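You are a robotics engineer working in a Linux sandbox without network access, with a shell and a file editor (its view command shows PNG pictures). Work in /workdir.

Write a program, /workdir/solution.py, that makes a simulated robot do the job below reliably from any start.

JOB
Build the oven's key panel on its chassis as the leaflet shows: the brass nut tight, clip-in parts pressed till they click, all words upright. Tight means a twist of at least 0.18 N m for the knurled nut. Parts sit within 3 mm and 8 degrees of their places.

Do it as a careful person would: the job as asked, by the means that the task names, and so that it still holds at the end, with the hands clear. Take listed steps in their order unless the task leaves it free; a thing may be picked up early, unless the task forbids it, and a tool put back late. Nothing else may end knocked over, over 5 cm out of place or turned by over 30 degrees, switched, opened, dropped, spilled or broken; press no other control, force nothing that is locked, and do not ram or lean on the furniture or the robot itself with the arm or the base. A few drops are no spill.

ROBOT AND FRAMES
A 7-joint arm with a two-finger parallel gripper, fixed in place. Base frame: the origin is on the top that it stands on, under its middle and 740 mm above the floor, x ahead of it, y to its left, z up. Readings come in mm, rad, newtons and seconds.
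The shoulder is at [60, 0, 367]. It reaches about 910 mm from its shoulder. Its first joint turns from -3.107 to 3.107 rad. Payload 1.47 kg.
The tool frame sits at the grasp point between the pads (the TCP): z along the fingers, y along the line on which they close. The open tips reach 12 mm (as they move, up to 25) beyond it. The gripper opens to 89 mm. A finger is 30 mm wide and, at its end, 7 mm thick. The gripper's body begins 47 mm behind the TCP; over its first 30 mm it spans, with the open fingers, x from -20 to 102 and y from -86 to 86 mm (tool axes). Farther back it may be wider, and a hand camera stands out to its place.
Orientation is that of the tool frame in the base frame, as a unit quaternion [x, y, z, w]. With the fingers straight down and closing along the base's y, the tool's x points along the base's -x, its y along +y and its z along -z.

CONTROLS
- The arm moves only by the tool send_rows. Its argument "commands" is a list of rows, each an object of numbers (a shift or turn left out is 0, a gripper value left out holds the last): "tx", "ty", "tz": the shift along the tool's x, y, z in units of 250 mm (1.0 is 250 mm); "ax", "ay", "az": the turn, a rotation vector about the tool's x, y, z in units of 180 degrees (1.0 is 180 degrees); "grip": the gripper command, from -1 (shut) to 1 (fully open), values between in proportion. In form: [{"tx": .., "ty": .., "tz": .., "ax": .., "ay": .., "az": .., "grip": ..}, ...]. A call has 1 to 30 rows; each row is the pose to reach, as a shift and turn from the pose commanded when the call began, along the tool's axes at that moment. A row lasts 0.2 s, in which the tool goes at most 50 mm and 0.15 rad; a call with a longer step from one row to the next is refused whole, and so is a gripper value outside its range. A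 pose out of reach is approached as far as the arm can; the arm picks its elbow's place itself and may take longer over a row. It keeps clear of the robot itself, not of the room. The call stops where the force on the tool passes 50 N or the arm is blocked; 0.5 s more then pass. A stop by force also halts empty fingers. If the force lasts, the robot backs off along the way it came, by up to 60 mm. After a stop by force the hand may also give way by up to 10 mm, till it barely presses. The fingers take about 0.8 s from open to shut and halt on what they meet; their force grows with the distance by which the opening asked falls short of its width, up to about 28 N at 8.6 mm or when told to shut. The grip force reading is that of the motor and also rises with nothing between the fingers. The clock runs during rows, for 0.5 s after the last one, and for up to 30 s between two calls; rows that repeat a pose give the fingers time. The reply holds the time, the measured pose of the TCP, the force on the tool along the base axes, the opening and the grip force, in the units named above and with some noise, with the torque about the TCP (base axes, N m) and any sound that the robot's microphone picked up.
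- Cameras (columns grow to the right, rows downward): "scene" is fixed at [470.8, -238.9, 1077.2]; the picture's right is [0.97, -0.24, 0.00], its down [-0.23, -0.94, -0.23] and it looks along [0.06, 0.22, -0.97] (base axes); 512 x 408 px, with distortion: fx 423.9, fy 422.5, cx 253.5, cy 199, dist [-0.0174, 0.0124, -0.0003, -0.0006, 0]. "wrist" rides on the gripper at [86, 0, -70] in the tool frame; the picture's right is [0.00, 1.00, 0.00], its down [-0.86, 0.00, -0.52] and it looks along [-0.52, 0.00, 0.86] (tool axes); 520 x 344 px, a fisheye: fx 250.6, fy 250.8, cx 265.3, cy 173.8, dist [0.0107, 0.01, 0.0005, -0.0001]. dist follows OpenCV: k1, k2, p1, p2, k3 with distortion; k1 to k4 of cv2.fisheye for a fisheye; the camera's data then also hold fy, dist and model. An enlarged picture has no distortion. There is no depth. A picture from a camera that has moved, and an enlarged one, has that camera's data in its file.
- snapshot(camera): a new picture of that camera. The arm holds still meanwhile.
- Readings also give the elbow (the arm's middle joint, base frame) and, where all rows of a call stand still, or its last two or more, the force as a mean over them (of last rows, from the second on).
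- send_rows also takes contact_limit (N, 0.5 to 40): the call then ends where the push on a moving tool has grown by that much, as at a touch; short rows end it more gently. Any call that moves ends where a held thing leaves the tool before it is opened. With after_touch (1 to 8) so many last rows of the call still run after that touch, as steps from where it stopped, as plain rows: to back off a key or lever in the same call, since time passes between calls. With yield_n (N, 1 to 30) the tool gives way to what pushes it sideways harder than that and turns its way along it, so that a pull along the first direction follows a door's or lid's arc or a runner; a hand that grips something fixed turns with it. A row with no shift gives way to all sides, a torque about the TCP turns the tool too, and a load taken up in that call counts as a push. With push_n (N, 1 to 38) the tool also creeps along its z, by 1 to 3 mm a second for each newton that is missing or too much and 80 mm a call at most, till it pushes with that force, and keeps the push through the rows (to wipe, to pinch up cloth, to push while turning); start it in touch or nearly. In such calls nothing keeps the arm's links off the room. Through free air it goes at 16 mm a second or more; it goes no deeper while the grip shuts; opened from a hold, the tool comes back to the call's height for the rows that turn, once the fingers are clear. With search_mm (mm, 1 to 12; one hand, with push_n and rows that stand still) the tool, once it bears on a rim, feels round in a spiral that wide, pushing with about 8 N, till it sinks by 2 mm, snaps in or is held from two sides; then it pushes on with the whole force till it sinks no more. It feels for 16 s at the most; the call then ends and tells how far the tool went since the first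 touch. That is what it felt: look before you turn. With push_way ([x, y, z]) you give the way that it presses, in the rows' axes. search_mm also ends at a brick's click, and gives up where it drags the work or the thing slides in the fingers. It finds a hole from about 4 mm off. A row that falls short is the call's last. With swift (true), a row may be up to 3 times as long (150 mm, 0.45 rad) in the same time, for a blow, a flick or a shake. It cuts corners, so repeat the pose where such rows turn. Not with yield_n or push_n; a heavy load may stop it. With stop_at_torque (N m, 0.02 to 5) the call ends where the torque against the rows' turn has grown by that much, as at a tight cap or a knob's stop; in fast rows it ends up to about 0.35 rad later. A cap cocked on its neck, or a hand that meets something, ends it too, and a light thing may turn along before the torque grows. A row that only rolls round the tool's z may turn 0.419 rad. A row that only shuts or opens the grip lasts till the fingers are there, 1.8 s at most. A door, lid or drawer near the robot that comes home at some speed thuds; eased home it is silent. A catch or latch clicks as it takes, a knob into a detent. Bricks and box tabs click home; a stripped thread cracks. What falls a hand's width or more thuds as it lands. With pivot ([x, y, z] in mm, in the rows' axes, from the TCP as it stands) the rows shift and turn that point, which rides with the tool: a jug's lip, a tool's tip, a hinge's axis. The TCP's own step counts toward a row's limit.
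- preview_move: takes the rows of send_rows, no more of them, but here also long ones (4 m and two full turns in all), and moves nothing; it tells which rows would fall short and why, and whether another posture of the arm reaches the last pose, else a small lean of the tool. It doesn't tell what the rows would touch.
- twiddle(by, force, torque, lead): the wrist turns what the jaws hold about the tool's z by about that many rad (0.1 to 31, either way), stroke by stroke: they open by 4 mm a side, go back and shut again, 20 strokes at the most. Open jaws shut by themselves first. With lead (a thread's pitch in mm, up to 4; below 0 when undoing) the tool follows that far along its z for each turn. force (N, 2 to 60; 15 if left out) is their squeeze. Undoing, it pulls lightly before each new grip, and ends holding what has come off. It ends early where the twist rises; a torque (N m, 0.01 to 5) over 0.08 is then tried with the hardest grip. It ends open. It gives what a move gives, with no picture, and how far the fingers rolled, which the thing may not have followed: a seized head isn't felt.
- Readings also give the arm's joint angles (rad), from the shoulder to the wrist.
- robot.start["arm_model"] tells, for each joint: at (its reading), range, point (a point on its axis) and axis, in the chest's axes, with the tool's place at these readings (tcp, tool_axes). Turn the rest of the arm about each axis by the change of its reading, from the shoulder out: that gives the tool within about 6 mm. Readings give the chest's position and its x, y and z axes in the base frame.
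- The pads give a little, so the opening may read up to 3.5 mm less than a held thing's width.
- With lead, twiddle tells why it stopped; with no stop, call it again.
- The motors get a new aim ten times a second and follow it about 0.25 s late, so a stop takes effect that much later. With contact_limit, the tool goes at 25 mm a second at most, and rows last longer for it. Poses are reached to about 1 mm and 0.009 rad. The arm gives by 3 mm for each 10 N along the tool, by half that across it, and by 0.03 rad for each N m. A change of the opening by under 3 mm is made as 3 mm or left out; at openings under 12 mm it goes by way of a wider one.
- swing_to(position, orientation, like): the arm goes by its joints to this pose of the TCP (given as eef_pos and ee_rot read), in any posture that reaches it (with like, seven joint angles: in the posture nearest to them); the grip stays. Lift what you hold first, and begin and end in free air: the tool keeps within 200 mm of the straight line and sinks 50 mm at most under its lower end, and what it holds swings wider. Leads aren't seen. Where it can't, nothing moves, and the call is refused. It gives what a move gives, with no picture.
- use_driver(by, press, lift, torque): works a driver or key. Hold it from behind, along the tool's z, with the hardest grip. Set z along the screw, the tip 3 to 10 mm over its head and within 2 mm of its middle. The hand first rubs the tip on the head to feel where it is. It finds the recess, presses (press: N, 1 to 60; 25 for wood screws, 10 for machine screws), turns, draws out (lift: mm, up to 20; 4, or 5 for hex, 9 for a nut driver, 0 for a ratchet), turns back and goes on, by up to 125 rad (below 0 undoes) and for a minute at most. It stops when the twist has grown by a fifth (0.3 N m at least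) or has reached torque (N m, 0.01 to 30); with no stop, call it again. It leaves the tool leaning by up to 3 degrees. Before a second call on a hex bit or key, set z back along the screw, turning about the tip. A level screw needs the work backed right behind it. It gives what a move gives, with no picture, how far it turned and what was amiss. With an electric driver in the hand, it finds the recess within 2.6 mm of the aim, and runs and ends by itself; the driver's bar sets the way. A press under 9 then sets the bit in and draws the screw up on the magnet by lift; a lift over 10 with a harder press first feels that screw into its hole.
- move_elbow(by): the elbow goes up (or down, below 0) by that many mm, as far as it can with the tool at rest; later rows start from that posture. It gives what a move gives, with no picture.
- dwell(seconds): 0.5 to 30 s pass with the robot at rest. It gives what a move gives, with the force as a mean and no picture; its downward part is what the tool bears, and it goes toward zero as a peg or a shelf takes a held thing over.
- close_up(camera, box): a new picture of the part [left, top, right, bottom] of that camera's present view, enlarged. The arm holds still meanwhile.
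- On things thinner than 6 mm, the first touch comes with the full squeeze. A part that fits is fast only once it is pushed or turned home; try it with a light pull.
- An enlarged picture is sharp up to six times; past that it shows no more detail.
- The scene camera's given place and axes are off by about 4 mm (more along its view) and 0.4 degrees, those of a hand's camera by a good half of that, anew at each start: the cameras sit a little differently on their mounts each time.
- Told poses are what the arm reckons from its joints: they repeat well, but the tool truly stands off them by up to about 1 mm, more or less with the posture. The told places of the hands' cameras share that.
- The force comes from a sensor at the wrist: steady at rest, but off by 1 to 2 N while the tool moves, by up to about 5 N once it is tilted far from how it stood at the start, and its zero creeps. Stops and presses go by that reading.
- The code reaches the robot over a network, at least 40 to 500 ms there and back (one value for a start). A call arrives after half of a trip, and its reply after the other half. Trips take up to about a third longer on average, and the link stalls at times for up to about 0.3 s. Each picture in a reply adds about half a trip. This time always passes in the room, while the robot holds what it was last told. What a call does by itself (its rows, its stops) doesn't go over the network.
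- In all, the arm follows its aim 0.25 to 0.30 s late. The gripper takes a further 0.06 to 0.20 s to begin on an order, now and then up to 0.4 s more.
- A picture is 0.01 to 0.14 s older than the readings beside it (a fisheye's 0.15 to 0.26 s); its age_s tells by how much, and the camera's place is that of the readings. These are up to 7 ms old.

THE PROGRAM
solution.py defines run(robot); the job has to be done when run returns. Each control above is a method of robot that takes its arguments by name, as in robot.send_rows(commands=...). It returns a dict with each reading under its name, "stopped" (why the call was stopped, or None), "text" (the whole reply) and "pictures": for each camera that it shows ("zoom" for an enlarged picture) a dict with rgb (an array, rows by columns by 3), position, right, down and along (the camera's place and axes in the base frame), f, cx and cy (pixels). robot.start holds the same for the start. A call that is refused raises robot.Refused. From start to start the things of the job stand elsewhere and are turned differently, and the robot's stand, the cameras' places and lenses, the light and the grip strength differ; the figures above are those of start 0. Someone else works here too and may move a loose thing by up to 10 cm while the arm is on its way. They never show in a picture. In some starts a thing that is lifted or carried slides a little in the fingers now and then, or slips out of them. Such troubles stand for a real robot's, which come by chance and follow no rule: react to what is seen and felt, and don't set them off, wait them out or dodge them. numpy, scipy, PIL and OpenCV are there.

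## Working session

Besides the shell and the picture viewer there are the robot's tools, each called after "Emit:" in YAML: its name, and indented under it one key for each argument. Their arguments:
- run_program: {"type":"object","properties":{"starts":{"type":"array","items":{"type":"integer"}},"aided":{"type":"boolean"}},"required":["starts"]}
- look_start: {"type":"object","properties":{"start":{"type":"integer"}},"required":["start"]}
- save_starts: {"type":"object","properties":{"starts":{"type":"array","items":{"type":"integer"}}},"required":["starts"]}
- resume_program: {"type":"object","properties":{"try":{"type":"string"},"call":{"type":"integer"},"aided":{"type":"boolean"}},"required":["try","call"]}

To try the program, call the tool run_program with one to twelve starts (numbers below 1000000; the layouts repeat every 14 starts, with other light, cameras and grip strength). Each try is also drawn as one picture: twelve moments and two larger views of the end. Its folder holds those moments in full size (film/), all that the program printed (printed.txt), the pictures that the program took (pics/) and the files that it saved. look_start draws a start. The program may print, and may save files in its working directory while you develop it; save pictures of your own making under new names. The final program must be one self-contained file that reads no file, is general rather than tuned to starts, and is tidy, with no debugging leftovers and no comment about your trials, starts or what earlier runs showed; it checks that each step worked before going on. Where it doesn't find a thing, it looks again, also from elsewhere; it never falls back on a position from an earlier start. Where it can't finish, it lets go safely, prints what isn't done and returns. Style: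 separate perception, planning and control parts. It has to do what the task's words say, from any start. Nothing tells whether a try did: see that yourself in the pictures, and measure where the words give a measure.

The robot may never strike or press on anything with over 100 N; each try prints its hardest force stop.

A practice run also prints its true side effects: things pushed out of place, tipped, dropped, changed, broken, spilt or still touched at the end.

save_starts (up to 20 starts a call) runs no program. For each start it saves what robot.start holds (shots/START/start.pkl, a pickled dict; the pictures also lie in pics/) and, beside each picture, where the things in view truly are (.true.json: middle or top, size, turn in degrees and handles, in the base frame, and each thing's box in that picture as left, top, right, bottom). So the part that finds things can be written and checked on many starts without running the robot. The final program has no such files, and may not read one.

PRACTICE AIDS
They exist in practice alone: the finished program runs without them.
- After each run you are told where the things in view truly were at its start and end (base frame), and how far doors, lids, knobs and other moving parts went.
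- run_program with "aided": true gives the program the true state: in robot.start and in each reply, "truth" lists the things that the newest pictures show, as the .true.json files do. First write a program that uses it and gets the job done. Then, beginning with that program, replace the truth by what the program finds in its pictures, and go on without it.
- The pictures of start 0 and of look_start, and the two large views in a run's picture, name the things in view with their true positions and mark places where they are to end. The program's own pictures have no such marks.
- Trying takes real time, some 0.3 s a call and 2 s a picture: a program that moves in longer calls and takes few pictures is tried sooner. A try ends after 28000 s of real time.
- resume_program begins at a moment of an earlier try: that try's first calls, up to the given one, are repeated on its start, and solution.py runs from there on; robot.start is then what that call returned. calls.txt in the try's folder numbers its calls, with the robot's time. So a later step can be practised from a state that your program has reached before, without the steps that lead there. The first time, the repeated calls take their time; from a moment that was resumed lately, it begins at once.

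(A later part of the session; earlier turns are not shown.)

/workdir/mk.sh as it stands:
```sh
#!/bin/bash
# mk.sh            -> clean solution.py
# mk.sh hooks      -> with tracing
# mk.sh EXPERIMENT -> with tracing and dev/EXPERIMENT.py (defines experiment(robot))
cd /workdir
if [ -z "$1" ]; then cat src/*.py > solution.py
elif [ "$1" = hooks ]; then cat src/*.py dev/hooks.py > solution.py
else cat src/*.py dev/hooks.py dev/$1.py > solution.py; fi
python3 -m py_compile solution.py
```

```bash
cd /workdir; sed -n '/== trial display cover/,/== trial purple/p' runs/040_start96/trace.txt | grep -v "swing_to\|dwell\|close_up" | cut -c1-200; sed -n '/== trial purple/,$p' runs/040_start96/trace.txt | grep -v "swing_to\|dwell\|close_up" | cut -c1-200
```

```text
== trial display cover
119 send_rows forced_take/take t=260.4 p=[310.6, 289.8, 45.6] F=[-0.3, 0.5, 0.2] T=[0.02, -0.03, -0.02] o=53.6 g=0 ['stops so far: 1']
  sight display cover  q 0.85 True [-0.21 -0.35] 0.0 at [354.05 255.23  -0.02]
  twist 0 pitch 62 (44, 44) at [354.05 255.23  -0.02]
grasp display cover direct False cost 31.8 open 50 [ 1.42  0.76  0.    2.07 -0.93  1.25  2.86]
121 send_rows take/close_on t=263.1 p=[330.1, 273.9, 26.0] F=[-0.4, 0.5, 0.2] T=[0.01, -0.03, -0.01] o=49.6 g=0 ['stops so far: 1']
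122 send_rows take/close_on t=265.0 p=[329.8, 274.1, 26.1] F=[-0.4, 0.6, 0.2] T=[0.0, -0.03, -0.03] o=44.1 g=27 ['stops so far: 1']
123 send_rows take/close_on t=266.1 p=[329.6, 274.3, 41.0] F=[-0.3, 0.6, -0.1] T=[0.0, -0.03, -0.04] o=44.1 g=28 ['stops so far: 1']
DEEP display cover 110.0 130 -164.00153478376083
124 send_rows stash/withdraw t=267.7 p=[329.3, 273.8, 115.6] F=[-0.1, 0.5, -0.4] T=[-0.02, -0.04, -0.06] o=44.1 g=28 ['stops so far: 1']
129 send_rows experiment/stash t=279.6 p=[139.0, 138.4, 29.2] F=[-0.2, 0.1, 0.2] T=[0.02, -0.08, 0.03] o=44.1 g=28 ['stops so far: 1']
130 send_rows stash/feel t=281.1 p=[139.6, 138.4, 25.8] F=[-0.2, 0.0, 1.1] T=[0.01, 0.0, 0.03] o=44.1 g=28 STOP ['stops so far: 1']
  >> touch [-390.26  -84.31  -24.26] [ 0.  -0.1  0.9] []
131 send_rows experiment/stash t=282.4 p=[139.6, 138.4, 25.8] F=[-0.3, 0.1, 0.4] T=[0.02, -0.07, 0.03] o=53.1 g=0 ['stops so far: 1']
132 send_rows experiment/stash t=283.7 p=[203.2, 156.5, 61.2] F=[-0.3, 0.1, 0.3] T=[0.01, -0.06, 0.02] o=53.1 g=0 ['stops so far: 1']
135 send_rows look_for/look_for t=290.1 p=[407.5, 0.2, 335.4] F=[-0.4, 0.4, -0.1] T=[-0.05, -0.07, -0.01] o=88.7 g=0 ['stops so far: 1']
  scan_round display cover ('q 0.44', True, array([131.23, 136.2 ]))
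  hunt display cover 4 at [173.38 164.17  18.  ] q 0.28 True centre [134.62 158.47  22.  ] up [-0.  1.  0.]
  hunt display cover 3 at [134.62 158.47  18.  ] q 0.21 True centre [160.01 138.33  40.62] up [ 0.89 -0.04  0.46]
160 send_rows look_for/survey t=349.6 p=[197.1, 159.1, 116.3] F=[-0.2, 0.0, 0.1] T=[0.0, -0.04, 0.01] o=88.7 g=0 ['stops so far: 1']
survey: missing []
  hunt display cover 3 at [131.34 136.02  18.  ] q 0.22 True centre [161.66 144.96  53.26] up [ 0.96 -0.01  0.29]
  hunt display cover 4 at [273.38 164.17  18.  ] q 0.20 True centre [283.09  80.38  16.95] up [-0.01  0.55  0.83]
  hunt display cover 4 at [223.38 250.77  18.  ] q 0.09 True centre [163.68 218.02  39.06] up [ 0.75 -0.03  0.66]
  hunt display cover 4 at [123.38 250.77  18.  ] q 0.12 True centre [127.43 166.19   8.89] up [ 0.02 -0.07  1.  ]
  hunt display cover 4 at [105.   164.17  18.  ] q 0.77 True centre [110.19 129.98  10.  ] up [0. 0. 1.]
look_for display cover [110.19 129.98   0.  ] up [0. 0. 1.] True
250 send_rows put_aside/take t=581.2 p=[149.4, 208.3, 115.9] F=[-0.7, 0.2, 0.4] T=[-0.02, -0.11, 0.02] o=64.1 g=0 ['stops so far: 1']
253 send_rows put_aside/take t=588.2 p=[141.1, 130.2, 39.5] F=[-0.6, 0.0, 0.6] T=[0.0, -0.13, 0.0] o=64.1 g=0 ['stops so far: 1']
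  twist 15 pitch 62 (44, np.float64(53.59062771097734)) at [110.19 129.98   0.  ]
grasp display cover direct False cost 34.7 open 63.59062771097734 [-0.45  0.84  0.7   2.41 -0.2   1.15 -2.59]
254 send_rows take/close_on t=590.1 p=[117.0, 130.6, 25.9] F=[-0.5, 0.0, 0.4] T=[0.01, -0.09, -0.01] o=64.1 g=0 ['stops so far: 1']
255 send_rows take/close_on t=591.9 p=[117.2, 130.7, 26.3] F=[-0.5, -0.1, 0.8] T=[0.0, -0.11, -0.01] o=44.1 g=28 ['stops so far: 1']
256 send_rows take/close_on t=593.0 p=[130.1, 131.0, 32.7] F=[-0.6, 0.0, 0.4] T=[-0.01, -0.12, 0.0] o=44.1 g=28 ['stops so far: 1']
  carry None [-0.41  0.91  0.64  2.52 -0.27  0.97 -2.55]
257 send_rows carry/withdraw t=600.5 p=[196.5, 131.4, 68.5] F=[-0.7, 0.0, 0.3] T=[0.0, -0.12, 0.0] o=44.1 g=27 ['stops so far: 1']
  carry (26, '541 mm', 'top 42') [-0.46  0.84  0.72  2.37 -0.2   1.2  -2.58]
258 send_rows set_down/carry t=607.3 p=[677.9, 30.8, 55.7] F=[-0.4, 0.1, 0.2] T=[-0.02, -0.04, -0.05] o=44.1 g=28 ['stops so far: 1']
259 send_rows set_down/feel t=611.6 p=[679.1, 30.9, 26.2] F=[-0.2, 0.2, 0.8] T=[-0.02, -0.06, -0.06] o=44.1 g=28 STOP ['stops so far: 1']
  >> touch [ 180.49 -176.55  -24.07] [0.2 0.1 0.6] []
260 send_rows put_aside/set_down t=612.9 p=[679.0, 30.9, 26.1] F=[-0.4, 0.0, 0.3] T=[-0.01, -0.04, -0.06] o=62.1 g=0 ['stops so far: 1']
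261 send_rows put_aside/set_down t=614.2 p=[662.0, -33.3, 61.4] F=[-0.2, 0.0, 0.1] T=[0.03, -0.03, -0.02] o=62.1 g=0 ['stops so far: 1']
!! display cover out: True
== trial purple cap
== trial purple cap
262 send_rows forced_take/take t=616.5 p=[662.2, -33.5, 61.4] F=[-0.2, 0.2, 0.2] T=[-0.02, -0.02, -0.04] o=24.1 g=0 ['stops so far: 1']
265 send_rows forced_take/take t=622.1 p=[720.5, 257.1, 39.7] F=[-0.4, 0.1, 0.2] T=[0.0, -0.04, -0.06] o=24.1 g=0 ['stops so far: 1']
  sight purple cap  q 0.80 True [0.01 0.4 ] 1.0 at [750.61 289.1   -0.02]
  twist 0 pitch 62 (14, 14) at [750.61 289.1   -0.02]
grasp purple cap direct False cost 29.2 open 24 [ 0.22  0.92  0.    1.72  2.24  0.71 -2.7 ]
267 send_rows take/close_on t=624.6 p=[737.4, 274.5, 26.5] F=[-0.3, 0.2, 0.2] T=[-0.01, -0.04, -0.05] o=24.1 g=0 ['stops so far: 1']
268 send_rows take/close_on t=625.7 p=[737.5, 274.7, 26.7] F=[-0.4, 0.3, 0.5] T=[-0.02, -0.04, -0.08] o=13.9 g=27 ['stops so far: 1']
269 send_rows take/close_on t=626.8 p=[737.2, 274.4, 41.9] F=[-0.3, 0.3, 0.3] T=[-0.02, -0.02, -0.06] o=13.9 g=28 ['stops so far: 1']
DEEP purple cap 112.0 110 -170.6997955942928
270 send_rows stash/withdraw t=628.4 p=[736.4, 274.3, 116.4] F=[-0.6, 0.1, 0.0] T=[0.02, -0.05, -0.06] o=13.9 g=28 ['stops so far: 1']
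273 send_rows experiment/stash t=635.4 p=[131.0, 113.4, 29.7] F=[-0.7, 0.1, 0.5] T=[0.0, -0.12, 0.01] o=13.9 g=28 ['stops so far: 1']
274 send_rows stash/feel t=636.9 p=[131.4, 113.4, 26.7] F=[-0.6, 0.2, 1.6] T=[-0.01, -0.12, 0.04] o=13.9 g=28 STOP ['stops so far: 1']
  >> touch [-388.02  -21.4   -36.04] [0.1 0.1 1.1] []
275 send_rows experiment/stash t=638.0 p=[131.4, 113.4, 26.6] F=[-0.7, 0.1, 0.7] T=[0.0, -0.14, 0.02] o=22.9 g=0 ['stops so far: 1']
276 send_rows experiment/stash t=639.3 p=[196.9, 123.9, 62.3] F=[-0.8, 0.1, 0.6] T=[0.01, -0.14, 0.01] o=22.9 g=0 ['stops so far: 1']
279 send_rows look_for/look_for t=645.8 p=[408.3, 0.1, 335.3] F=[-0.7, 0.3, 0.3] T=[-0.04, -0.1, -0.03] o=88.7 g=0 ['stops so far: 1']
  scan_round purple cap None
  hunt purple cap 4 at [180.65 121.13  18.  ] q 0.80 True centre [111.7  110.47   8.  ] up [-0. -0.  1.]
  hunt purple cap 3 at [111.7  110.47  18.  ] q 0.81 True centre [111.96 110.46   8.  ] up [0. 0. 1.]
look_for purple cap [111.96 110.46   0.  ] up [0. 0. 1.] True
304 send_rows put_aside/take t=709.4 p=[203.2, 201.4, 169.6] F=[-0.7, 0.2, 0.5] T=[-0.02, -0.12, 0.0] o=24.1 g=0 ['stops so far: 1']
306 send_rows put_aside/take t=714.9 p=[147.5, 115.6, 40.1] F=[-0.5, 0.1, 0.8] T=[0.01, -0.13, 0.01] o=24.1 g=0 ['stops so far: 1']
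  twist 0 pitch 62 (14, 14) at [111.96 110.46   0.  ]
grasp purple cap direct False cost 32.1 open 24 [-0.4   0.85  0.7   2.36 -0.27  1.22 -2.6 ]
307 send_rows take/close_on t=716.8 p=[124.4, 112.2, 26.6] F=[-0.5, 0.1, 0.7] T=[0.0, -0.13, 0.02] o=24.1 g=0 ['stops so far: 1']
308 send_rows take/close_on t=718.1 p=[124.4, 112.2, 26.6] F=[-0.6, 0.0, 0.7] T=[0.02, -0.14, 0.0] o=13.9 g=28 ['stops so far: 1']
309 send_rows take/close_on t=719.2 p=[137.0, 114.4, 33.7] F=[-0.6, 0.1, 0.5] T=[0.0, -0.11, 0.02] o=13.9 g=28 ['stops so far: 1']
  carry None [-0.38  0.9   0.64  2.49 -0.34  1.05 -2.56]
310 send_rows carry/withdraw t=732.9 p=[202.5, 124.1, 69.8] F=[-0.8, 0.2, 0.6] T=[-0.01, -0.14, 0.03] o=13.9 g=27 ['stops so far: 1']
  carry (25, '306 mm', 'top 43') [-0.41  0.85  0.72  2.33 -0.26  1.27 -2.6 ]
311 send_rows set_down/carry t=739.7 p=[441.8, -64.5, 56.7] F=[-0.6, 0.2, 0.2] T=[-0.03, -0.05, -0.07] o=13.9 g=28 ['stops so far: 1']
312 send_rows set_down/feel t=743.8 p=[441.9, -65.2, 26.4] F=[-0.2, 0.2, 1.4] T=[-0.06, -0.04, -0.01] o=13.9 g=28 STOP ['stops so far: 1']
  >> touch [ -60.21 -184.46  -36.18] [0.4 0.  1.2] []
313 send_rows put_aside/set_down t=744.9 p=[441.9, -65.2, 26.4] F=[-0.1, 0.3, 0.5] T=[-0.07, -0.04, 0.0] o=22.9 g=0 ['stops so far: 1']
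314 send_rows put_aside/set_down t=746.3 p=[451.1, -130.5, 62.0] F=[-0.3, 0.2, 0.2] T=[-0.02, -0.04, -0.04] o=22.9 g=0 ['stops so far: 1']
!! purple cap out: True
315 send_rows experiment t=747.6 p=[451.0, -129.7, 161.5] F=[-0.2, 0.3, 0.3] T=[-0.04, -0.04, -0.01] o=22.9 g=0 ['stops so far: 1']
```

```bash
cd /workdir; ./mk.sh; awk 'length>120' solution.py; python3 -m pyflakes solution.py 2>/dev/null | head; grep -n -i "truth\|open(\|pickle\|trial\|debug\|earlier\|TODO" solution.py | head; rm -rf /tmp/src_run041; cp -r src /tmp/src_run041; cp -r /tmp/src_run036 dev/src_036; wc solution.py; head -30 solution.py
```

```text
  2452  16402 130572 solution.py
"""Builds the microwave oven key panel on its chassis, in the order of the leaflet.

Lengths are in mm, angles in rad unless a name says otherwise, poses are 4x4 matrices.
The file has five parts: geometry, product data, perception, planning and control.
"""
import itertools
import re
from collections import Counter
from dataclasses import dataclass, field
from functools import cached_property, lru_cache

import cv2
import numpy as np
from scipy import ndimage, sparse
from scipy.spatial.transform import Rotation


# =============================================================================
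# Geometry
# =============================================================================

UP = np.array([0.0, 0.0, 1.0])


def unit(v):
    v = np.asarray(v, float)
    return v / np.maximum(np.linalg.norm(v, axis=-1, keepdims=True), 1e-12)


def wrap(angle, period=2 * np.pi):
```

Emit:
run_program:
  starts: [130,131,132,133,134,135,136,137,138,139,140,141]

```text
start 130: the program ran to its end; ended at 939 s after 367 calls; force stops 0; side effects: none; picture: runs/041_start130/film.png
truly, at the start (base frame, mm): scale ring middle [305.0, -63.0, 4.0], turned -76.0 degrees; coil spring middle [408.0, 120.0, 7.0], turned 35.0 degrees; coil spring middle [277.0, -158.0, 7.0], turned -96.0 degrees; display board middle [323.0, 122.0, 8.0], turned -83.0 degrees; display cover middle [375.0, 16.0, 10.0], turned 179.0 degrees; switch board middle [177.0, 184.0, 6.0], turned -130.0 degrees; key frame middle [220.0, 39.0, 9.0], turned 97.0 degrees; thaw key cap middle [771.0, 2.0, 8.0], turned 77.0 degrees; power key cap middle [772.0, 57.0, 8.0], turned -110.0 degrees; timer key cap middle [847.0, 3.0, 8.0], turned -72.0 degrees; minus key cap middle [741.0, 163.0, 8.0], turned -131.0 degrees; plate key cap middle [800.0, -138.0, 8.0], turned -73.0 degrees; plus key cap middle [673.0, -152.0, 8.0], turned -141.0 degrees; round beeper middle [599.0, -62.0, 7.0], turned -109.0 degrees; knurled nut middle [583.0, 196.0, 5.0], turned -146.0 degrees; timer knob middle [680.0, -38.0, 11.0], turned 68.0 degrees
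truly, at the end (base frame, mm): scale ring middle [305.0, -63.0, 4.0], turned -76.0 degrees; coil spring middle [408.0, 120.0, 7.0], turned 35.0 degrees; coil spring middle [277.0, -158.0, 7.0], turned -96.0 degrees; display board middle [705.0, 50.0, 8.0], turned -135.0 degrees; display cover middle [375.0, 16.0, 10.0], turned 179.0 degrees; switch board middle [500.0, 47.0, 30.0], turned -180.0 degrees; key frame middle [220.0, 39.0, 9.0], turned 97.0 degrees; thaw key cap middle [771.0, 2.0, 8.0], turned 77.0 degrees; power key cap middle [772.0, 57.0, 8.0], turned -110.0 degrees; timer key cap middle [847.0, 3.0, 8.0], turned -72.0 degrees; minus key cap middle [741.0, 163.0, 8.0], turned -131.0 degrees; plate key cap middle [800.0, -138.0, 8.0], turned -73.0 degrees; plus key cap middle [673.0, -152.0, 8.0], turned -141.0 degrees; round beeper middle [466.0, -1.0, 31.0], turned -79.0 degrees; timer knob middle [680.0, -38.0, 11.0], turned 68.0 degrees; stop key cap middle [629.0, -150.0, 9.0], turned 104.0 degrees
display board: it slipped out of the fingers
Stopped: the display board could not be fitted
Not done: display board, scale ring, left spring, right spring, knurled nut, key frame, display cover, blue cap, orange cap, yellow cap, white cap, purple cap, black cap, START key, STOP key, OPEN key, timer knob

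start 131: the program ran to its end; ended at 1040 s after 504 calls; force stops 0; side effects: none; picture: runs/041_start131/film.png
truly, at the start (base frame, mm): scale ring middle [748.0, -48.0, 4.0], turned 136.0 degrees; coil spring middle [157.0, -139.0, 7.0], turned -148.0 degrees; coil spring middle [541.0, -79.0, 7.0], turned 174.0 degrees; display board middle [180.0, 237.0, 8.0], turned -34.0 degrees; display cover middle [282.0, 19.0, 10.0], turned -174.0 degrees; switch board middle [252.0, 99.0, 6.0], turned -160.0 degrees; key frame middle [277.0, -87.0, 9.0], turned -127.0 degrees; thaw key cap middle [743.0, 16.0, 8.0], turned 121.0 degrees; power key cap middle [357.0, -132.0, 8.0], turned -145.0 degrees; timer key cap middle [588.0, -6.0, 8.0], turned 32.0 degrees; minus key cap middle [584.0, -49.0, 8.0], turned 164.0 degrees; plate key cap middle [333.0, 91.0, 8.0], turned -60.0 degrees; plus key cap middle [653.0, 42.0, 8.0], turned 95.0 degrees; round beeper middle [447.0, -183.0, 7.0], turned -2.0 degrees; knurled nut middle [596.0, 96.0, 5.0], turned 144.0 degrees; timer knob middle [841.0, -149.0, 11.0], turned 105.0 degrees
truly, at the end (base frame, mm): scale ring middle [450.0, -27.0, 28.0], turned 16.0 degrees; display cover middle [450.0, 115.0, 34.0], turned -180.0 degrees; key frame middle [450.0, 47.0, 33.0], turned -180.0 degrees; thaw key cap middle [424.0, 62.0, 44.0], turned -180.0 degrees; power key cap middle [450.0, 62.0, 44.0], turned 180.0 degrees; timer key cap middle [476.0, 62.0, 44.0], turned 0.0 degrees; minus key cap middle [424.0, 33.0, 44.0], turned -180.0 degrees; plate key cap middle [450.0, 33.0, 44.0], turned 0.0 degrees; plus key cap middle [476.0, 33.0, 44.0], turned -180.0 degrees; round beeper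 middle [416.0, -1.0, 31.0], turned 74.0 degrees; timer knob middle [450.0, -27.0, 43.0], turned 90.0 degrees; stop key cap middle [425.0, -68.0, 33.0], turned 0.0 degrees; start key cap middle [475.0, -68.0, 33.0], turned 0.0 degrees; open button middle [450.0, -101.0, 33.0], turned 0.0 degrees; leaflet middle [456.0, 333.0, 133.0], turned 8.0 degrees
switch board: it is not where it was seen
The key panel is built, with the nut tight and 15 clicks heard.

start 132: the program ran to its end; ended at 1027 s after 509 calls; force stops 0; side effects: none; picture: runs/041_start132/film.png
truly, at the start (base frame, mm): scale ring middle [598.0, -28.0, 4.0], turned 61.0 degrees; coil spring middle [324.0, 43.0, 7.0], turned 176.0 degrees; coil spring middle [173.0, 48.0, 7.0], turned -152.0 degrees; display board middle [457.0, 285.0, 8.0], turned 177.0 degrees; display cover middle [189.0, 179.0, 10.0], turned -135.0 degrees; switch board middle [301.0, 190.0, 6.0], turned 156.0 degrees; key frame middle [312.0, -29.0, 9.0], turned -148.0 degrees; thaw key cap middle [688.0, 110.0, 8.0], turned -44.0 degrees; power key cap middle [804.0, 299.0, 8.0], turned -93.0 degrees; timer key cap middle [599.0, 197.0, 8.0], turned -18.0 degrees; minus key cap middle [707.0, 56.0, 8.0], turned -112.0 degrees; plate key cap middle [804.0, 206.0, 8.0], turned -155.0 degrees; plus key cap middle [760.0, 97.0, 8.0], turned -129.0 degrees; round beeper middle [403.0, -80.0, 7.0], turned -180.0 degrees; knurled nut middle [559.0, 271.0, 5.0], turned 4.0 degrees; timer knob middle [708.0, 200.0, 11.0], turned -31.0 degrees
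truly, at the end (base frame, mm): scale ring middle [500.0, 73.0, 28.0], turned 31.0 degrees; display cover middle [500.0, 215.0, 34.0], turned 0.0 degrees; key frame middle [500.0, 147.0, 33.0], turned -180.0 degrees; thaw key cap middle [474.0, 162.0, 44.0], turned 0.0 degrees; power key cap middle [500.0, 162.0, 44.0], turned 0.0 degrees; timer key cap middle [526.0, 162.0, 44.0], turned 0.0 degrees; minus key cap middle [474.0, 133.0, 44.0], turned -180.0 degrees; plate key cap middle [500.0, 133.0, 44.0], turned -180.0 degrees; plus key cap middle [526.0, 133.0, 44.0], turned -180.0 degrees; round beeper middle [466.0, 99.0, 31.0], turned 135.0 degrees; timer knob middle [500.0, 73.0, 43.0], turned -1.0 degrees; stop key cap middle [475.0, 32.0, 33.0], turned 0.0 degrees; start key cap middle [525.0, 32.0, 33.0], turned 0.0 degrees; open button middle [500.0, -1.0, 33.0], turned 0.0 degrees; leaflet middle [427.0, 419.0, 133.0], turned 1.0 degrees
display cover: it slipped out of the fingers
STOP key: it slid in the fingers
The key panel is built, with the nut tight and 15 clicks heard.

start 133: the program ran to its end; ended at 1245 s after 591 calls; force stops 0; side effects: none; picture: runs/041_start133/film.png
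truly, at the start (base frame, mm): scale ring middle [664.0, -10.0, 4.0], turned -110.0 degrees; coil spring middle [403.0, 161.0, 7.0], turned 172.0 degrees; coil spring middle [516.0, 227.0, 7.0], turned 101.0 degrees; display board middle [322.0, 6.0, 8.0], turned -40.0 degrees; display cover middle [264.0, 214.0, 10.0], turned 46.0 degrees; switch board middle [295.0, 111.0, 6.0], turned -80.0 degrees; key frame middle [174.0, -46.0, 9.0], turned 6.0 degrees; thaw key cap middle [765.0, 65.0, 8.0], turned -92.0 degrees; power key cap middle [589.0, -87.0, 8.0], turned 67.0 degrees; timer key cap middle [597.0, 123.0, 8.0], turned -32.0 degrees; minus key cap middle [755.0, 24.0, 8.0], turned -147.0 degrees; plate key cap middle [625.0, 49.0, 8.0], turned -18.0 degrees; plus key cap middle [400.0, 83.0, 8.0], turned 24.0 degrees; round beeper middle [275.0, -65.0, 7.0], turned 101.0 degrees; knurled nut middle [745.0, 154.0, 5.0], turned -169.0 degrees; timer knob middle [682.0, 152.0, 11.0], turned 179.0 degrees
truly, at the end (base frame, mm): scale ring middle [500.0, 23.0, 28.0], turned -140.0 degrees; display cover middle [500.0, 165.0, 34.0], turned 0.0 degrees; key frame middle [500.0, 97.0, 33.0], turned 0.0 degrees; thaw key cap middle [474.0, 112.0, 44.0], turned 0.0 degrees; power key cap middle [500.0, 112.0, 44.0], turned 180.0 degrees; timer key cap middle [526.0, 112.0, 44.0], turned 0.0 degrees; minus key cap middle [474.0, 83.0, 44.0], turned -180.0 degrees; plate key cap middle [500.0, 83.0, 44.0], turned 0.0 degrees; plus key cap middle [526.0, 83.0, 44.0], turned 0.0 degrees; round beeper middle [466.0, 49.0, 31.0], turned 102.0 degrees; timer knob middle [500.0, 23.0, 43.0], turned -151.0 degrees; stop key cap middle [475.0, -18.0, 33.0], turned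 0.0 degrees; start key cap middle [525.0, -18.0, 33.0], turned 0.0 degrees; open button middle [500.0, -51.0, 33.0], turned 0.0 degrees; leaflet middle [420.0, 399.0, 133.0], turned 6.0 degrees
right spring: it slipped out of the fingers
right spring: the jaws did not get it
right spring: the jaws did not get it
right spring: it is not seen on its place
key frame: it slipped out of the fingers
orange cap: it slipped out of the fingers
The key panel is built, with the nut tight and 15 clicks heard.

start 134: the program ran to its end; ended at 930 s after 460 calls; force stops 0; side effects: none; picture: runs/041_start134/film.png
truly, at the start (base frame, mm): scale ring middle [861.0, 30.0, 4.0], turned 84.0 degrees; coil spring middle [598.0, 247.0, 7.0], turned -44.0 degrees; coil spring middle [242.0, 66.0, 7.0], turned -180.0 degrees; display board middle [410.0, 32.0, 8.0], turned -113.0 degrees; display cover middle [222.0, 147.0, 10.0], turned -6.0 degrees; switch board middle [379.0, -65.0, 6.0], turned -127.0 degrees; key frame middle [217.0, 268.0, 9.0], turned -148.0 degrees; thaw key cap middle [502.0, 245.0, 8.0], turned 13.0 degrees; power key cap middle [748.0, 100.0, 8.0], turned 105.0 degrees; timer key cap middle [642.0, 278.0, 8.0], turned -24.0 degrees; minus key cap middle [822.0, 127.0, 8.0], turned -17.0 degrees; plate key cap middle [676.0, -60.0, 8.0], turned 85.0 degrees; plus key cap middle [775.0, 25.0, 8.0], turned -155.0 degrees; round beeper middle [353.0, -133.0, 7.0], turned 16.0 degrees; knurled nut middle [711.0, 42.0, 5.0], turned 32.0 degrees; timer knob middle [660.0, 117.0, 11.0], turned 70.0 degrees
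truly, at the end (base frame, mm): scale ring middle [550.0, 23.0, 28.0], turned -7.0 degrees; display cover middle [550.0, 165.0, 34.0], turned 0.0 degrees; key frame middle [550.0, 97.0, 33.0], turned -180.0 degrees; thaw key cap middle [524.0, 112.0, 44.0], turned 0.0 degrees; power key cap middle [550.0, 111.0, 44.0], turned 180.0 degrees; timer key cap middle [576.0, 111.0, 44.0], turned 0.0 degrees; minus key cap middle [524.0, 82.0, 44.0], turned 0.0 degrees; plate key cap middle [550.0, 83.0, 44.0], turned 180.0 degrees; plus key cap middle [576.0, 82.0, 44.0], turned 0.0 degrees; round beeper middle [516.0, 49.0, 31.0], turned 121.0 degrees; timer knob middle [550.0, 23.0, 43.0], turned 25.0 degrees; stop key cap middle [525.0, -18.0, 33.0], turned 0.0 degrees; start key cap middle [575.0, -18.0, 33.0], turned 0.0 degrees; open button middle [550.0, -51.0, 33.0], turned 0.0 degrees; leaflet middle [525.0, 414.0, 133.0], turned 2.0 degrees
right spring: it is not seen on its place
The key panel is built, with the nut tight and 15 clicks heard.

start 135: the program ran to its end; ended at 936 s after 438 calls; force stops 0; side effects: none; picture: runs/041_start135/film.png
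truly, at the start (base frame, mm): scale ring middle [742.0, 180.0, 4.0], turned 160.0 degrees; coil spring middle [214.0, 212.0, 7.0], turned -117.0 degrees; coil spring middle [294.0, 61.0, 7.0], turned 71.0 degrees; display board middle [380.0, 216.0, 8.0], turned -18.0 degrees; display cover middle [242.0, 291.0, 10.0], turned 14.0 degrees; switch board middle [413.0, 124.0, 6.0], turned 55.0 degrees; key frame middle [285.0, 162.0, 9.0], turned -99.0 degrees; thaw key cap middle [774.0, -23.0, 8.0], turned 48.0 degrees; power key cap middle [436.0, -42.0, 8.0], turned -42.0 degrees; timer key cap middle [568.0, -47.0, 8.0], turned -71.0 degrees; minus key cap middle [813.0, 27.0, 8.0], turned 88.0 degrees; plate key cap middle [772.0, 301.0, 8.0], turned 168.0 degrees; plus key cap middle [726.0, -9.0, 8.0], turned -169.0 degrees; round beeper middle [489.0, 269.0, 7.0], turned 169.0 degrees; knurled nut middle [821.0, 167.0, 5.0], turned -43.0 degrees; timer knob middle [741.0, 55.0, 11.0], turned -76.0 degrees
truly, at the end (base frame, mm): scale ring middle [550.0, 73.0, 28.0], turned 55.0 degrees; display cover middle [550.0, 215.0, 34.0], turned 0.0 degrees; key frame middle [550.0, 147.0, 33.0], turned -180.0 degrees; thaw key cap middle [524.0, 162.0, 44.0], turned 0.0 degrees; power key cap middle [550.0, 161.0, 44.0], turned 0.0 degrees; timer key cap middle [576.0, 161.0, 44.0], turned 0.0 degrees; minus key cap middle [524.0, 132.0, 44.0], turned 180.0 degrees; plate key cap middle [550.0, 133.0, 44.0], turned -180.0 degrees; plus key cap middle [576.0, 133.0, 44.0], turned 180.0 degrees; round beeper middle [516.0, 99.0, 31.0], turned 79.0 degrees; timer knob middle [550.0, 73.0, 43.0], turned -91.0 degrees; stop key cap middle [525.0, 32.0, 33.0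], turned 0.0 degrees; start key cap middle [575.0, 32.0, 33.0], turned 0.0 degrees; open button middle [550.0, -1.0, 33.0], turned 0.0 degrees; leaflet middle [526.0, 444.0, 133.0], turned -2.0 degrees
The key panel is built, with the nut tight and 15 clicks heard.

start 136: the program ran to its end; ended at 948 s after 492 calls; force stops 0; side effects: none; picture: runs/041_start136/film.png
truly, at the start (base frame, mm): scale ring middle [598.0, 277.0, 4.0], turned 169.0 degrees; coil spring middle [668.0, 341.0, 7.0], turned -51.0 degrees; coil spring middle [694.0, 114.0, 7.0], turned -144.0 degrees; display board middle [637.0, 52.0, 8.0], turned 119.0 degrees; display cover middle [893.0, 62.0, 10.0], turned 99.0 degrees; switch board middle [837.0, 214.0, 6.0], turned -106.0 degrees; key frame middle [718.0, 177.0, 9.0], turned 171.0 degrees; thaw key cap middle [219.0, 109.0, 8.0], turned -179.0 degrees; power key cap middle [221.0, 232.0, 8.0], turned -72.0 degrees; timer key cap middle [401.0, 55.0, 8.0], turned -101.0 degrees; minus key cap middle [371.0, 159.0, 8.0], turned 55.0 degrees; plate key cap middle [236.0, 184.0, 8.0], turned -9.0 degrees; plus key cap middle [281.0, 103.0, 8.0], turned -13.0 degrees; round beeper middle [764.0, 95.0, 7.0], turned -163.0 degrees; knurled nut middle [324.0, 241.0, 5.0], turned -59.0 degrees; timer knob middle [150.0, 252.0, 11.0], turned 9.0 degrees
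truly, at the end (base frame, mm): scale ring middle [500.0, 177.0, 28.0], turned -132.0 degrees; display cover middle [500.0, 35.0, 34.0], turned 0.0 degrees; key frame middle [500.0, 103.0, 33.0], turned 180.0 degrees; thaw key cap middle [526.0, 88.0, 44.0], turned 180.0 degrees; power key cap middle [500.0, 88.0, 44.0], turned -180.0 degrees; timer key cap middle [474.0, 88.0, 44.0], turned -180.0 degrees; minus key cap middle [526.0, 117.0, 44.0], turned 0.0 degrees; plate key cap middle [500.0, 117.0, 44.0], turned 0.0 degrees; plus key cap middle [474.0, 117.0, 44.0], turned 0.0 degrees; round beeper middle [534.0, 151.0, 31.0], turned -178.0 degrees; timer knob middle [500.0, 177.0, 43.0], turned -81.0 degrees; stop key cap middle [525.0, 218.0, 33.0], turned -180.0 degrees; start key cap middle [475.0, 218.0, 33.0], turned -180.0 degrees; open button middle [500.0, 251.0, 33.0], turned 180.0 degrees; leaflet middle [622.0, -157.0, 133.0], turned 177.0 degrees
The key panel is built, with the nut tight and 15 clicks heard.

start 137: the program ran to its end; ended at 910 s after 484 calls; force stops 0; side effects: none; picture: runs/041_start137/film.png
truly, at the start (base frame, mm): scale ring middle [853.0, -190.0, 4.0], turned 0.0 degrees; coil spring middle [224.0, -150.0, 7.0], turned -128.0 degrees; coil spring middle [189.0, -288.0, 7.0], turned 120.0 degrees; display board middle [91.0, -253.0, 8.0], turned -109.0 degrees; display cover middle [272.0, -92.0, 10.0], turned -171.0 degrees; switch board middle [418.0, -373.0, 6.0], turned 82.0 degrees; key frame middle [267.0, -211.0, 9.0], turned -175.0 degrees; thaw key cap middle [784.0, -299.0, 8.0], turned -22.0 degrees; power key cap middle [700.0, -266.0, 8.0], turned -84.0 degrees;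 timer key cap middle [469.0, -24.0, 8.0], turned -151.0 degrees; minus key cap middle [664.0, -53.0, 8.0], turned 83.0 degrees; plate key cap middle [529.0, -132.0, 8.0], turned 89.0 degrees; plus key cap middle [703.0, -159.0, 8.0], turned -92.0 degrees; round beeper middle [672.0, -329.0, 7.0], turned 57.0 degrees; knurled nut middle [791.0, -248.0, 5.0], turned -97.0 degrees; timer knob middle [584.0, -163.0, 11.0], turned -135.0 degrees
truly, at the end (base frame, mm): scale ring middle [450.0, -227.0, 28.0], turned -15.0 degrees; display cover middle [450.0, -85.0, 34.0], turned -180.0 degrees; key frame middle [450.0, -153.0, 33.0], turned 0.0 degrees; thaw key cap middle [424.0, -138.0, 44.0], turned 0.0 degrees; power key cap middle [450.0, -138.0, 44.0], turned 0.0 degrees; timer key cap middle [476.0, -138.0, 44.0], turned 180.0 degrees; minus key cap middle [424.0, -167.0, 44.0], turned -180.0 degrees; plate key cap middle [450.0, -167.0, 44.0], turned 0.0 degrees; plus key cap middle [476.0, -167.0, 44.0], turned 180.0 degrees; round beeper middle [416.0, -201.0, 31.0], turned 42.0 degrees; timer knob middle [450.0, -227.0, 43.0], turned -121.0 degrees; stop key cap middle [425.0, -268.0, 33.0], turned 0.0 degrees; start key cap middle [475.0, -268.0, 33.0], turned 0.0 degrees; open button middle [450.0, -301.0, 33.0], turned 0.0 degrees; leaflet middle [419.0, 142.0, 133.0], turned 5.0 degrees
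left spring: it is not where it was seen
white cap: its print can't be read
The key panel is built, with the nut tight and 15 clicks heard.

start 138: the program ran to its end; ended at 963 s after 505 calls; force stops 0; side effects: none; picture: runs/041_start138/film.png
truly, at the start (base frame, mm): scale ring middle [867.0, 112.0, 4.0], turned -121.0 degrees; coil spring middle [259.0, 270.0, 7.0], turned 33.0 degrees; coil spring middle [515.0, -55.0, 7.0], turned -174.0 degrees; display board middle [247.0, 66.0, 8.0], turned -57.0 degrees; display cover middle [354.0, 256.0, 10.0], turned -38.0 degrees; switch board middle [353.0, 66.0, 6.0], turned 177.0 degrees; key frame middle [211.0, -45.0, 9.0], turned -77.0 degrees; thaw key cap middle [639.0, 165.0, 8.0], turned 132.0 degrees; power key cap middle [599.0, 33.0, 8.0], turned 15.0 degrees; timer key cap middle [607.0, -73.0, 8.0], turned -173.0 degrees; minus key cap middle [656.0, 293.0, 8.0], turned 173.0 degrees; plate key cap middle [750.0, 290.0, 8.0], turned -132.0 degrees; plus key cap middle [687.0, -46.0, 8.0], turned 52.0 degrees; round beeper middle [151.0, 29.0, 7.0], turned -157.0 degrees; knurled nut middle [689.0, 33.0, 5.0], turned 12.0 degrees; timer knob middle [716.0, 147.0, 11.0], turned -171.0 degrees
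truly, at the end (base frame, mm): scale ring middle [500.0, 73.0, 28.0], turned -121.0 degrees; display cover middle [500.0, 215.0, 34.0], turned 0.0 degrees; key frame middle [500.0, 147.0, 33.0], turned 180.0 degrees; thaw key cap middle [474.0, 162.0, 44.0], turned 180.0 degrees; power key cap middle [500.0, 162.0, 44.0], turned 0.0 degrees; timer key cap middle [526.0, 162.0, 44.0], turned 180.0 degrees; minus key cap middle [474.0, 133.0, 44.0], turned 180.0 degrees; plate key cap middle [500.0, 133.0, 44.0], turned -180.0 degrees; plus key cap middle [526.0, 133.0, 44.0], turned 0.0 degrees; round beeper middle [466.0, 99.0, 31.0], turned 68.0 degrees; timer knob middle [500.0, 73.0, 43.0], turned -127.0 degrees; stop key cap middle [475.0, 32.0, 33.0], turned 0.0 degrees; start key cap middle [525.0, 32.0, 33.0], turned 0.0 degrees; open button middle [500.0, -1.0, 33.0], turned 0.0 degrees; leaflet middle [507.0, 453.0, 133.0], turned -4.0 degrees
The key panel is built, with the nut tight and 15 clicks heard.

start 139: the program ran to its end; ended at 986 s after 494 calls; force stops 0; side effects: none; picture: runs/041_start139/film.png
truly, at the start (base frame, mm): scale ring middle [701.0, -116.0, 4.0], turned 91.0 degrees; coil spring middle [181.0, 13.0, 7.0], turned -69.0 degrees; coil spring middle [432.0, 59.0, 7.0], turned 102.0 degrees; display board middle [392.0, 186.0, 8.0], turned 48.0 degrees; display cover middle [250.0, 232.0, 10.0], turned 34.0 degrees; switch board middle [516.0, -122.0, 6.0], turned -152.0 degrees; key frame middle [325.0, 95.0, 9.0], turned -10.0 degrees; thaw key cap middle [657.0, 133.0, 8.0], turned -175.0 degrees; power key cap middle [742.0, 180.0, 8.0], turned 87.0 degrees; timer key cap middle [726.0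, 9.0, 8.0], turned -152.0 degrees; minus key cap middle [878.0, 32.0, 8.0], turned -31.0 degrees; plate key cap middle [811.0, 33.0, 8.0], turned -106.0 degrees; plus key cap middle [738.0, -31.0, 8.0], turned -15.0 degrees; round beeper middle [647.0, 50.0, 7.0], turned 60.0 degrees; knurled nut middle [843.0, 179.0, 5.0], turned -66.0 degrees; timer knob middle [660.0, -23.0, 11.0], turned -78.0 degrees
truly, at the end (base frame, mm): scale ring middle [550.0, 23.0, 28.0], turned 0.0 degrees; display cover middle [550.0, 165.0, 34.0], turned 0.0 degrees; key frame middle [550.0, 97.0, 33.0], turned 0.0 degrees; thaw key cap middle [524.0, 112.0, 44.0], turned -180.0 degrees; power key cap middle [550.0, 112.0, 44.0], turned 0.0 degrees; timer key cap middle [576.0, 112.0, 44.0], turned -180.0 degrees; minus key cap middle [524.0, 83.0, 44.0], turned 0.0 degrees; plate key cap middle [550.0, 83.0, 44.0], turned 0.0 degrees; plus key cap middle [576.0, 83.0, 44.0], turned 0.0 degrees; round beeper middle [516.0, 49.0, 31.0], turned 59.0 degrees; timer knob middle [550.0, 23.0, 43.0], turned -107.0 degrees; stop key cap middle [525.0, -18.0, 33.0], turned 0.0 degrees; start key cap middle [575.0, -18.0, 33.0], turned 0.0 degrees; open button middle [550.0, -51.0, 33.0], turned 0.0 degrees; leaflet middle [555.0, 387.0, 133.0], turned 1.0 degrees
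scale ring: it slid in the fingers
The key panel is built, with the nut tight and 15 clicks heard.

start 140: the program ran to its end; ended at 1015 s after 456 calls; force stops 0; side effects: none; picture: runs/041_start140/film.png
truly, at the start (base frame, mm): scale ring middle [666.0, -140.0, 4.0], turned -133.0 degrees; coil spring middle [357.0, 104.0, 7.0], turned -128.0 degrees; coil spring middle [382.0, -185.0, 7.0], turned 143.0 degrees; display board middle [437.0, 72.0, 8.0], turned 54.0 degrees; display cover middle [278.0, 84.0, 10.0], turned 118.0 degrees; switch board middle [224.0, -107.0, 6.0], turned 50.0 degrees; key frame middle [359.0, -79.0, 9.0], turned 104.0 degrees; thaw key cap middle [649.0, -8.0, 8.0], turned -150.0 degrees; power key cap middle [627.0, 183.0, 8.0], turned 52.0 degrees; timer key cap middle [784.0, 49.0, 8.0], turned -6.0 degrees; minus key cap middle [717.0, 50.0, 8.0], turned 141.0 degrees; plate key cap middle [437.0, -48.0, 8.0], turned -118.0 degrees; plus key cap middle [471.0, -68.0, 8.0], turned -94.0 degrees; round beeper middle [465.0, 4.0, 7.0], turned -56.0 degrees; knurled nut middle [774.0, -69.0, 5.0], turned -44.0 degrees; timer knob middle [748.0, 166.0, 11.0], turned -39.0 degrees
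truly, at the end (base frame, mm): scale ring middle [550.0, -27.0, 28.0], turned 137.0 degrees; display cover middle [550.0, 115.0, 34.0], turned -180.0 degrees; key frame middle [550.0, 47.0, 33.0], turned -180.0 degrees; thaw key cap middle [524.0, 62.0, 44.0], turned -180.0 degrees; power key cap middle [550.0, 62.0, 44.0], turned 180.0 degrees; timer key cap middle [576.0, 61.0, 44.0], turned 0.0 degrees; minus key cap middle [524.0, 33.0, 44.0], turned 180.0 degrees; plate key cap middle [550.0, 32.0, 44.0], turned -180.0 degrees; plus key cap middle [576.0, 32.0, 44.0], turned 180.0 degrees; round beeper middle [516.0, -1.0, 31.0], turned -56.0 degrees; timer knob middle [550.0, -27.0, 43.0], turned 6.0 degrees; stop key cap middle [525.0, -68.0, 33.0], turned 0.0 degrees; start key cap middle [575.0, -68.0, 33.0], turned 0.0 degrees; open button middle [550.0, -101.0, 33.0], turned 0.0 degrees; leaflet middle [510.0, 319.0, 133.0], turned 2.0 degrees
switch board: it is not where it was seen
The key panel is built, with the nut tight and 15 clicks heard.

start 141: the program ran to its end; ended at 1101 s after 520 calls; force stops 0; side effects: none; picture: runs/041_start141/film.png
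truly, at the start (base frame, mm): scale ring middle [690.0, 50.0, 4.0], turned -49.0 degrees; coil spring middle [358.0, 26.0, 7.0], turned 109.0 degrees; display board middle [350.0, 145.0, 8.0], turned -58.0 degrees; display cover middle [148.0, 371.0, 10.0], turned 85.0 degrees; switch board middle [185.0, 196.0, 6.0], turned -120.0 degrees; key frame middle [261.0, 29.0, 9.0], turned -175.0 degrees; thaw key cap middle [630.0, 275.0, 8.0], turned 90.0 degrees; power key cap middle [412.0, -74.0, 8.0], turned -112.0 degrees; timer key cap middle [599.0, 107.0, 8.0], turned -108.0 degrees; minus key cap middle [688.0, -18.0, 8.0], turned 156.0 degrees; plate key cap middle [539.0, 98.0, 8.0], turned -33.0 degrees; plus key cap middle [740.0, 288.0, 8.0], turned -169.0 degrees; round beeper middle [248.0, 175.0, 7.0], turned -82.0 degrees; knurled nut middle [788.0, 257.0, 5.0], turned 88.0 degrees; timer knob middle [783.0, 73.0, 11.0], turned 60.0 degrees; stop key cap middle [627.0, 60.0, 9.0], turned 124.0 degrees
truly, at the end (base frame, mm): scale ring middle [450.0, 73.0, 28.0], turned -138.0 degrees; display cover middle [450.0, 215.0, 34.0], turned 0.0 degrees; key frame middle [450.0, 147.0, 33.0], turned 180.0 degrees; thaw key cap middle [424.0, 161.0, 44.0], turned 180.0 degrees; power key cap middle [450.0, 161.0, 44.0], turned 0.0 degrees; timer key cap middle [476.0, 161.0, 44.0], turned 0.0 degrees; minus key cap middle [424.0, 133.0, 44.0], turned 180.0 degrees; plate key cap middle [450.0, 133.0, 44.0], turned 0.0 degrees; plus key cap middle [476.0, 132.0, 44.0], turned -180.0 degrees; round beeper middle [416.0, 99.0, 31.0], turned -9.0 degrees; timer knob middle [450.0, 73.0, 43.0], turned -147.0 degrees; stop key cap middle [425.0, 32.0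, 33.0], turned 0.0 degrees; start key cap middle [475.0, 32.0, 33.0], turned 0.0 degrees; open button middle [450.0, -1.0, 33.0], turned 0.0 degrees; leaflet middle [465.0, 432.0, 133.0], turned -3.0 degrees
timer knob: it slipped out of the fingers
The key panel is built, with the nut tight and 15 clicks heard.
```

```bash
cd /workdir; cat runs/041_start130/printed.txt; ls runs/041_start130/pics | wc -l; sed -n '100,370p' runs/041_start130/calls.txt | awk '{printf "%s | ", $0; if (NR%6==0) print ""}' | cut -c1-260
```

```text
display board: it slipped out of the fingers
Stopped: the display board could not be fitted
Not done: display board, scale ring, left spring, right spring, knurled nut, key frame, display cover, blue cap, orange cap, yellow cap, white cap, purple cap, black cap, START key, STOP key, OPEN key, timer knob
170
100 228.2 s close_up | 101 230.1 s send_rows | 102 231.4 s send_rows | 103 233.1 s send_rows | 104 235.3 s send_rows | 105 237.9 s swing_to | 
106 239.3 s dwell | 107 239.7 s close_up | 108 242.7 s swing_to | 109 244.2 s dwell | 110 244.6 s close_up | 111 247.4 s swing_to | 
112 248.9 s dwell | 113 249.4 s close_up | 114 252.8 s swing_to | 115 254.2 s dwell | 116 254.6 s close_up | 117 273.7 s swing_to | 
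118 275.1 s dwell | 119 275.5 s close_up | 120 278.6 s swing_to | 121 280.1 s dwell | 122 280.5 s close_up | 123 283.9 s swing_to | 
124 285.3 s dwell | 125 285.7 s close_up | 126 288.2 s swing_to | 127 289.7 s dwell | 128 290.2 s close_up | 129 298.9 s send_rows | 
130 303.7 s swing_to | 131 305.4 s send_rows | 132 307.6 s send_rows | 133 309.1 s send_rows | 134 310.6 s send_rows | 135 319.2 s send_rows | 
136 324.4 s send_rows | 137 328.9 s send_rows | 138 330.7 s send_rows | 139 332.2 s send_rows | 140 334.1 s send_rows | 141 337.1 s swing_to | 
142 342.4 s swing_to | 143 343.9 s swing_to | 144 345.4 s dwell | 145 345.8 s close_up | 146 348.8 s swing_to | 147 350.2 s dwell | 
148 350.6 s close_up | 149 353.6 s swing_to | 150 355.0 s dwell | 151 355.5 s close_up | 152 361.3 s swing_to | 153 362.7 s dwell | 
154 363.1 s close_up | 155 374.6 s swing_to | 156 376.1 s dwell | 157 376.5 s close_up | 158 379.4 s swing_to | 159 380.9 s dwell | 
160 381.3 s close_up | 161 384.2 s swing_to | 162 385.8 s dwell | 163 386.2 s close_up | 164 389.6 s swing_to | 165 391.0 s dwell | 
166 391.5 s close_up | 167 401.7 s send_rows | 168 405.1 s swing_to | 169 406.9 s send_rows | 170 409.4 s send_rows | 171 411.0 s send_rows | 
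172 412.3 s send_rows | 173 417.7 s send_rows | 174 422.2 s send_rows | 175 423.9 s send_rows | 176 425.4 s send_rows | 177 427.2 s send_rows | 
178 432.5 s swing_to | 179 434.4 s swing_to | 180 435.9 s dwell | 181 436.3 s close_up | 182 439.3 s swing_to | 183 440.7 s dwell | 
184 441.2 s close_up | 185 444.1 s swing_to | 186 445.5 s dwell | 187 446.0 s close_up | 188 451.9 s swing_to | 189 453.4 s dwell | 
190 453.9 s close_up | 191 467.1 s swing_to | 192 468.6 s dwell | 193 469.1 s close_up | 194 472.2 s swing_to | 195 473.7 s dwell | 
196 474.1 s close_up | 197 477.1 s swing_to | 198 478.5 s dwell | 199 479.1 s close_up | 200 485.0 s swing_to | 201 486.5 s dwell | 
202 486.9 s close_up | 203 497.2 s send_rows | 204 500.1 s swing_to | 205 501.9 s send_rows | 206 504.0 s send_rows | 207 505.4 s send_rows | 
208 506.9 s send_rows | 209 514.5 s send_rows | 210 519.1 s send_rows | 211 520.5 s send_rows | 212 522.2 s send_rows | 213 524.1 s send_rows | 
214 525.9 s swing_to | 215 528.9 s swing_to | 216 530.5 s dwell | 217 530.9 s close_up | 218 533.9 s swing_to | 219 535.4 s dwell | 
220 535.9 s close_up | 221 539.0 s swing_to | 222 540.4 s dwell | 223 540.8 s close_up | 224 546.8 s swing_to | 225 548.2 s dwell | 
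226 548.6 s close_up | 227 564.2 s swing_to | 228 565.7 s dwell | 229 566.2 s close_up | 230 569.4 s swing_to | 231 570.8 s dwell | 
232 571.2 s close_up | 233 574.2 s swing_to | 234 575.6 s dwell | 235 576.0 s close_up | 236 581.9 s swing_to | 237 583.3 s dwell | 
238 583.8 s close_up | 239 592.2 s send_rows | 240 594.2 s swing_to | 241 595.9 s send_rows | 242 598.3 s send_rows | 243 600.2 s send_rows | 
244 601.5 s send_rows | 245 609.9 s send_rows | 246 614.6 s send_rows | 247 616.0 s send_rows | 248 617.7 s send_rows | 249 619.0 s send_rows | 
250 621.7 s swing_to | 251 623.1 s dwell | 252 623.6 s close_up | 253 626.7 s swing_to | 254 628.1 s dwell | 255 628.6 s close_up | 
256 631.7 s swing_to | 257 633.1 s dwell | 258 633.6 s close_up | 259 639.5 s swing_to | 260 640.9 s dwell | 261 641.4 s close_up | 
262 652.3 s send_rows | 263 654.8 s swing_to | 264 656.5 s send_rows | 265 658.8 s send_rows | 266 660.4 s send_rows | 267 661.7 s send_rows | 
268 669.8 s send_rows | 269 674.5 s send_rows | 270 675.8 s send_rows | 271 677.5 s send_rows | 272 679.3 s send_rows | 273 682.3 s swing_to | 
274 684.2 s swing_to | 275 685.6 s dwell | 276 686.0 s close_up | 277 688.9 s swing_to | 278 690.4 s dwell | 279 690.8 s close_up | 
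280 693.8 s swing_to | 281 695.3 s dwell | 282 695.7 s close_up | 283 701.6 s swing_to | 284 703.0 s dwell | 285 703.4 s close_up | 
286 718.8 s swing_to | 287 720.2 s dwell | 288 720.6 s close_up | 289 723.8 s swing_to | 290 725.3 s dwell | 291 725.7 s close_up | 
292 728.8 s swing_to | 293 730.2 s dwell | 294 730.6 s close_up | 295 736.6 s swing_to | 296 738.0 s dwell | 297 738.4 s close_up | 
298 749.0 s send_rows | 299 750.7 s swing_to | 300 752.5 s send_rows | 301 754.7 s send_rows | 302 756.9 s send_rows | 303 758.3 s send_rows | 
304 767.6 s send_rows | 305 772.4 s send_rows | 306 773.7 s send_rows | 307 775.5 s send_rows | 308 776.8 s send_rows | 309 779.4 s swing_to | 
310 780.9 s dwell | 311 781.4 s close_up | 312 784.5 s swing_to | 313 786.0 s dwell | 314 786.4 s close_up | 315 789.4 s swing_to | 
316 790.8 s dwell | 317 791.3 s close_up | 318 797.2 s swing_to | 319 798.7 s dwell | 320 799.2 s close_up | 321 814.2 s send_rows | 
322 816.7 s swing_to | 323 818.4 s send_rows | 324 820.6 s send_rows | 325 822.2 s send_rows | 326 823.7 s send_rows | 327 832.0 s send_rows | 
328 836.8 s send_rows | 329 838.2 s send_rows | 330 839.9 s send_rows | 331 841.7 s send_rows | 332 844.6 s swing_to | 333 846.4 s swing_to | 
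334 847.8 s dwell | 335 848.3 s close_up | 336 851.3 s swing_to | 337 852.7 s dwell | 338 853.1 s close_up | 339 856.2 s swing_to | 
340 857.6 s dwell | 341 858.1 s close_up | 342 864.0 s swing_to | 343 865.4 s dwell | 344 865.8 s close_up | 345 881.0 s swing_to | 
346 882.5 s dwell | 347 882.9 s close_up | 348 886.0 s swing_to | 349 887.5 s dwell | 350 887.9 s close_up | 351 890.9 s swing_to | 
352 892.3 s dwell | 353 892.7 s close_up | 354 898.6 s swing_to | 355 900.1 s dwell | 356 900.6 s close_up | 357 910.7 s send_rows | 
358 912.5 s swing_to | 359 914.2 s send_rows | 360 916.5 s send_rows | 361 918.4 s send_rows | 362 919.7 s send_rows | 363 928.9 s send_rows | 
364 933.8 s send_rows | 365 935.1 s send_rows | 366 936.7 s send_rows | 367 938.6 s send_rows | 
```

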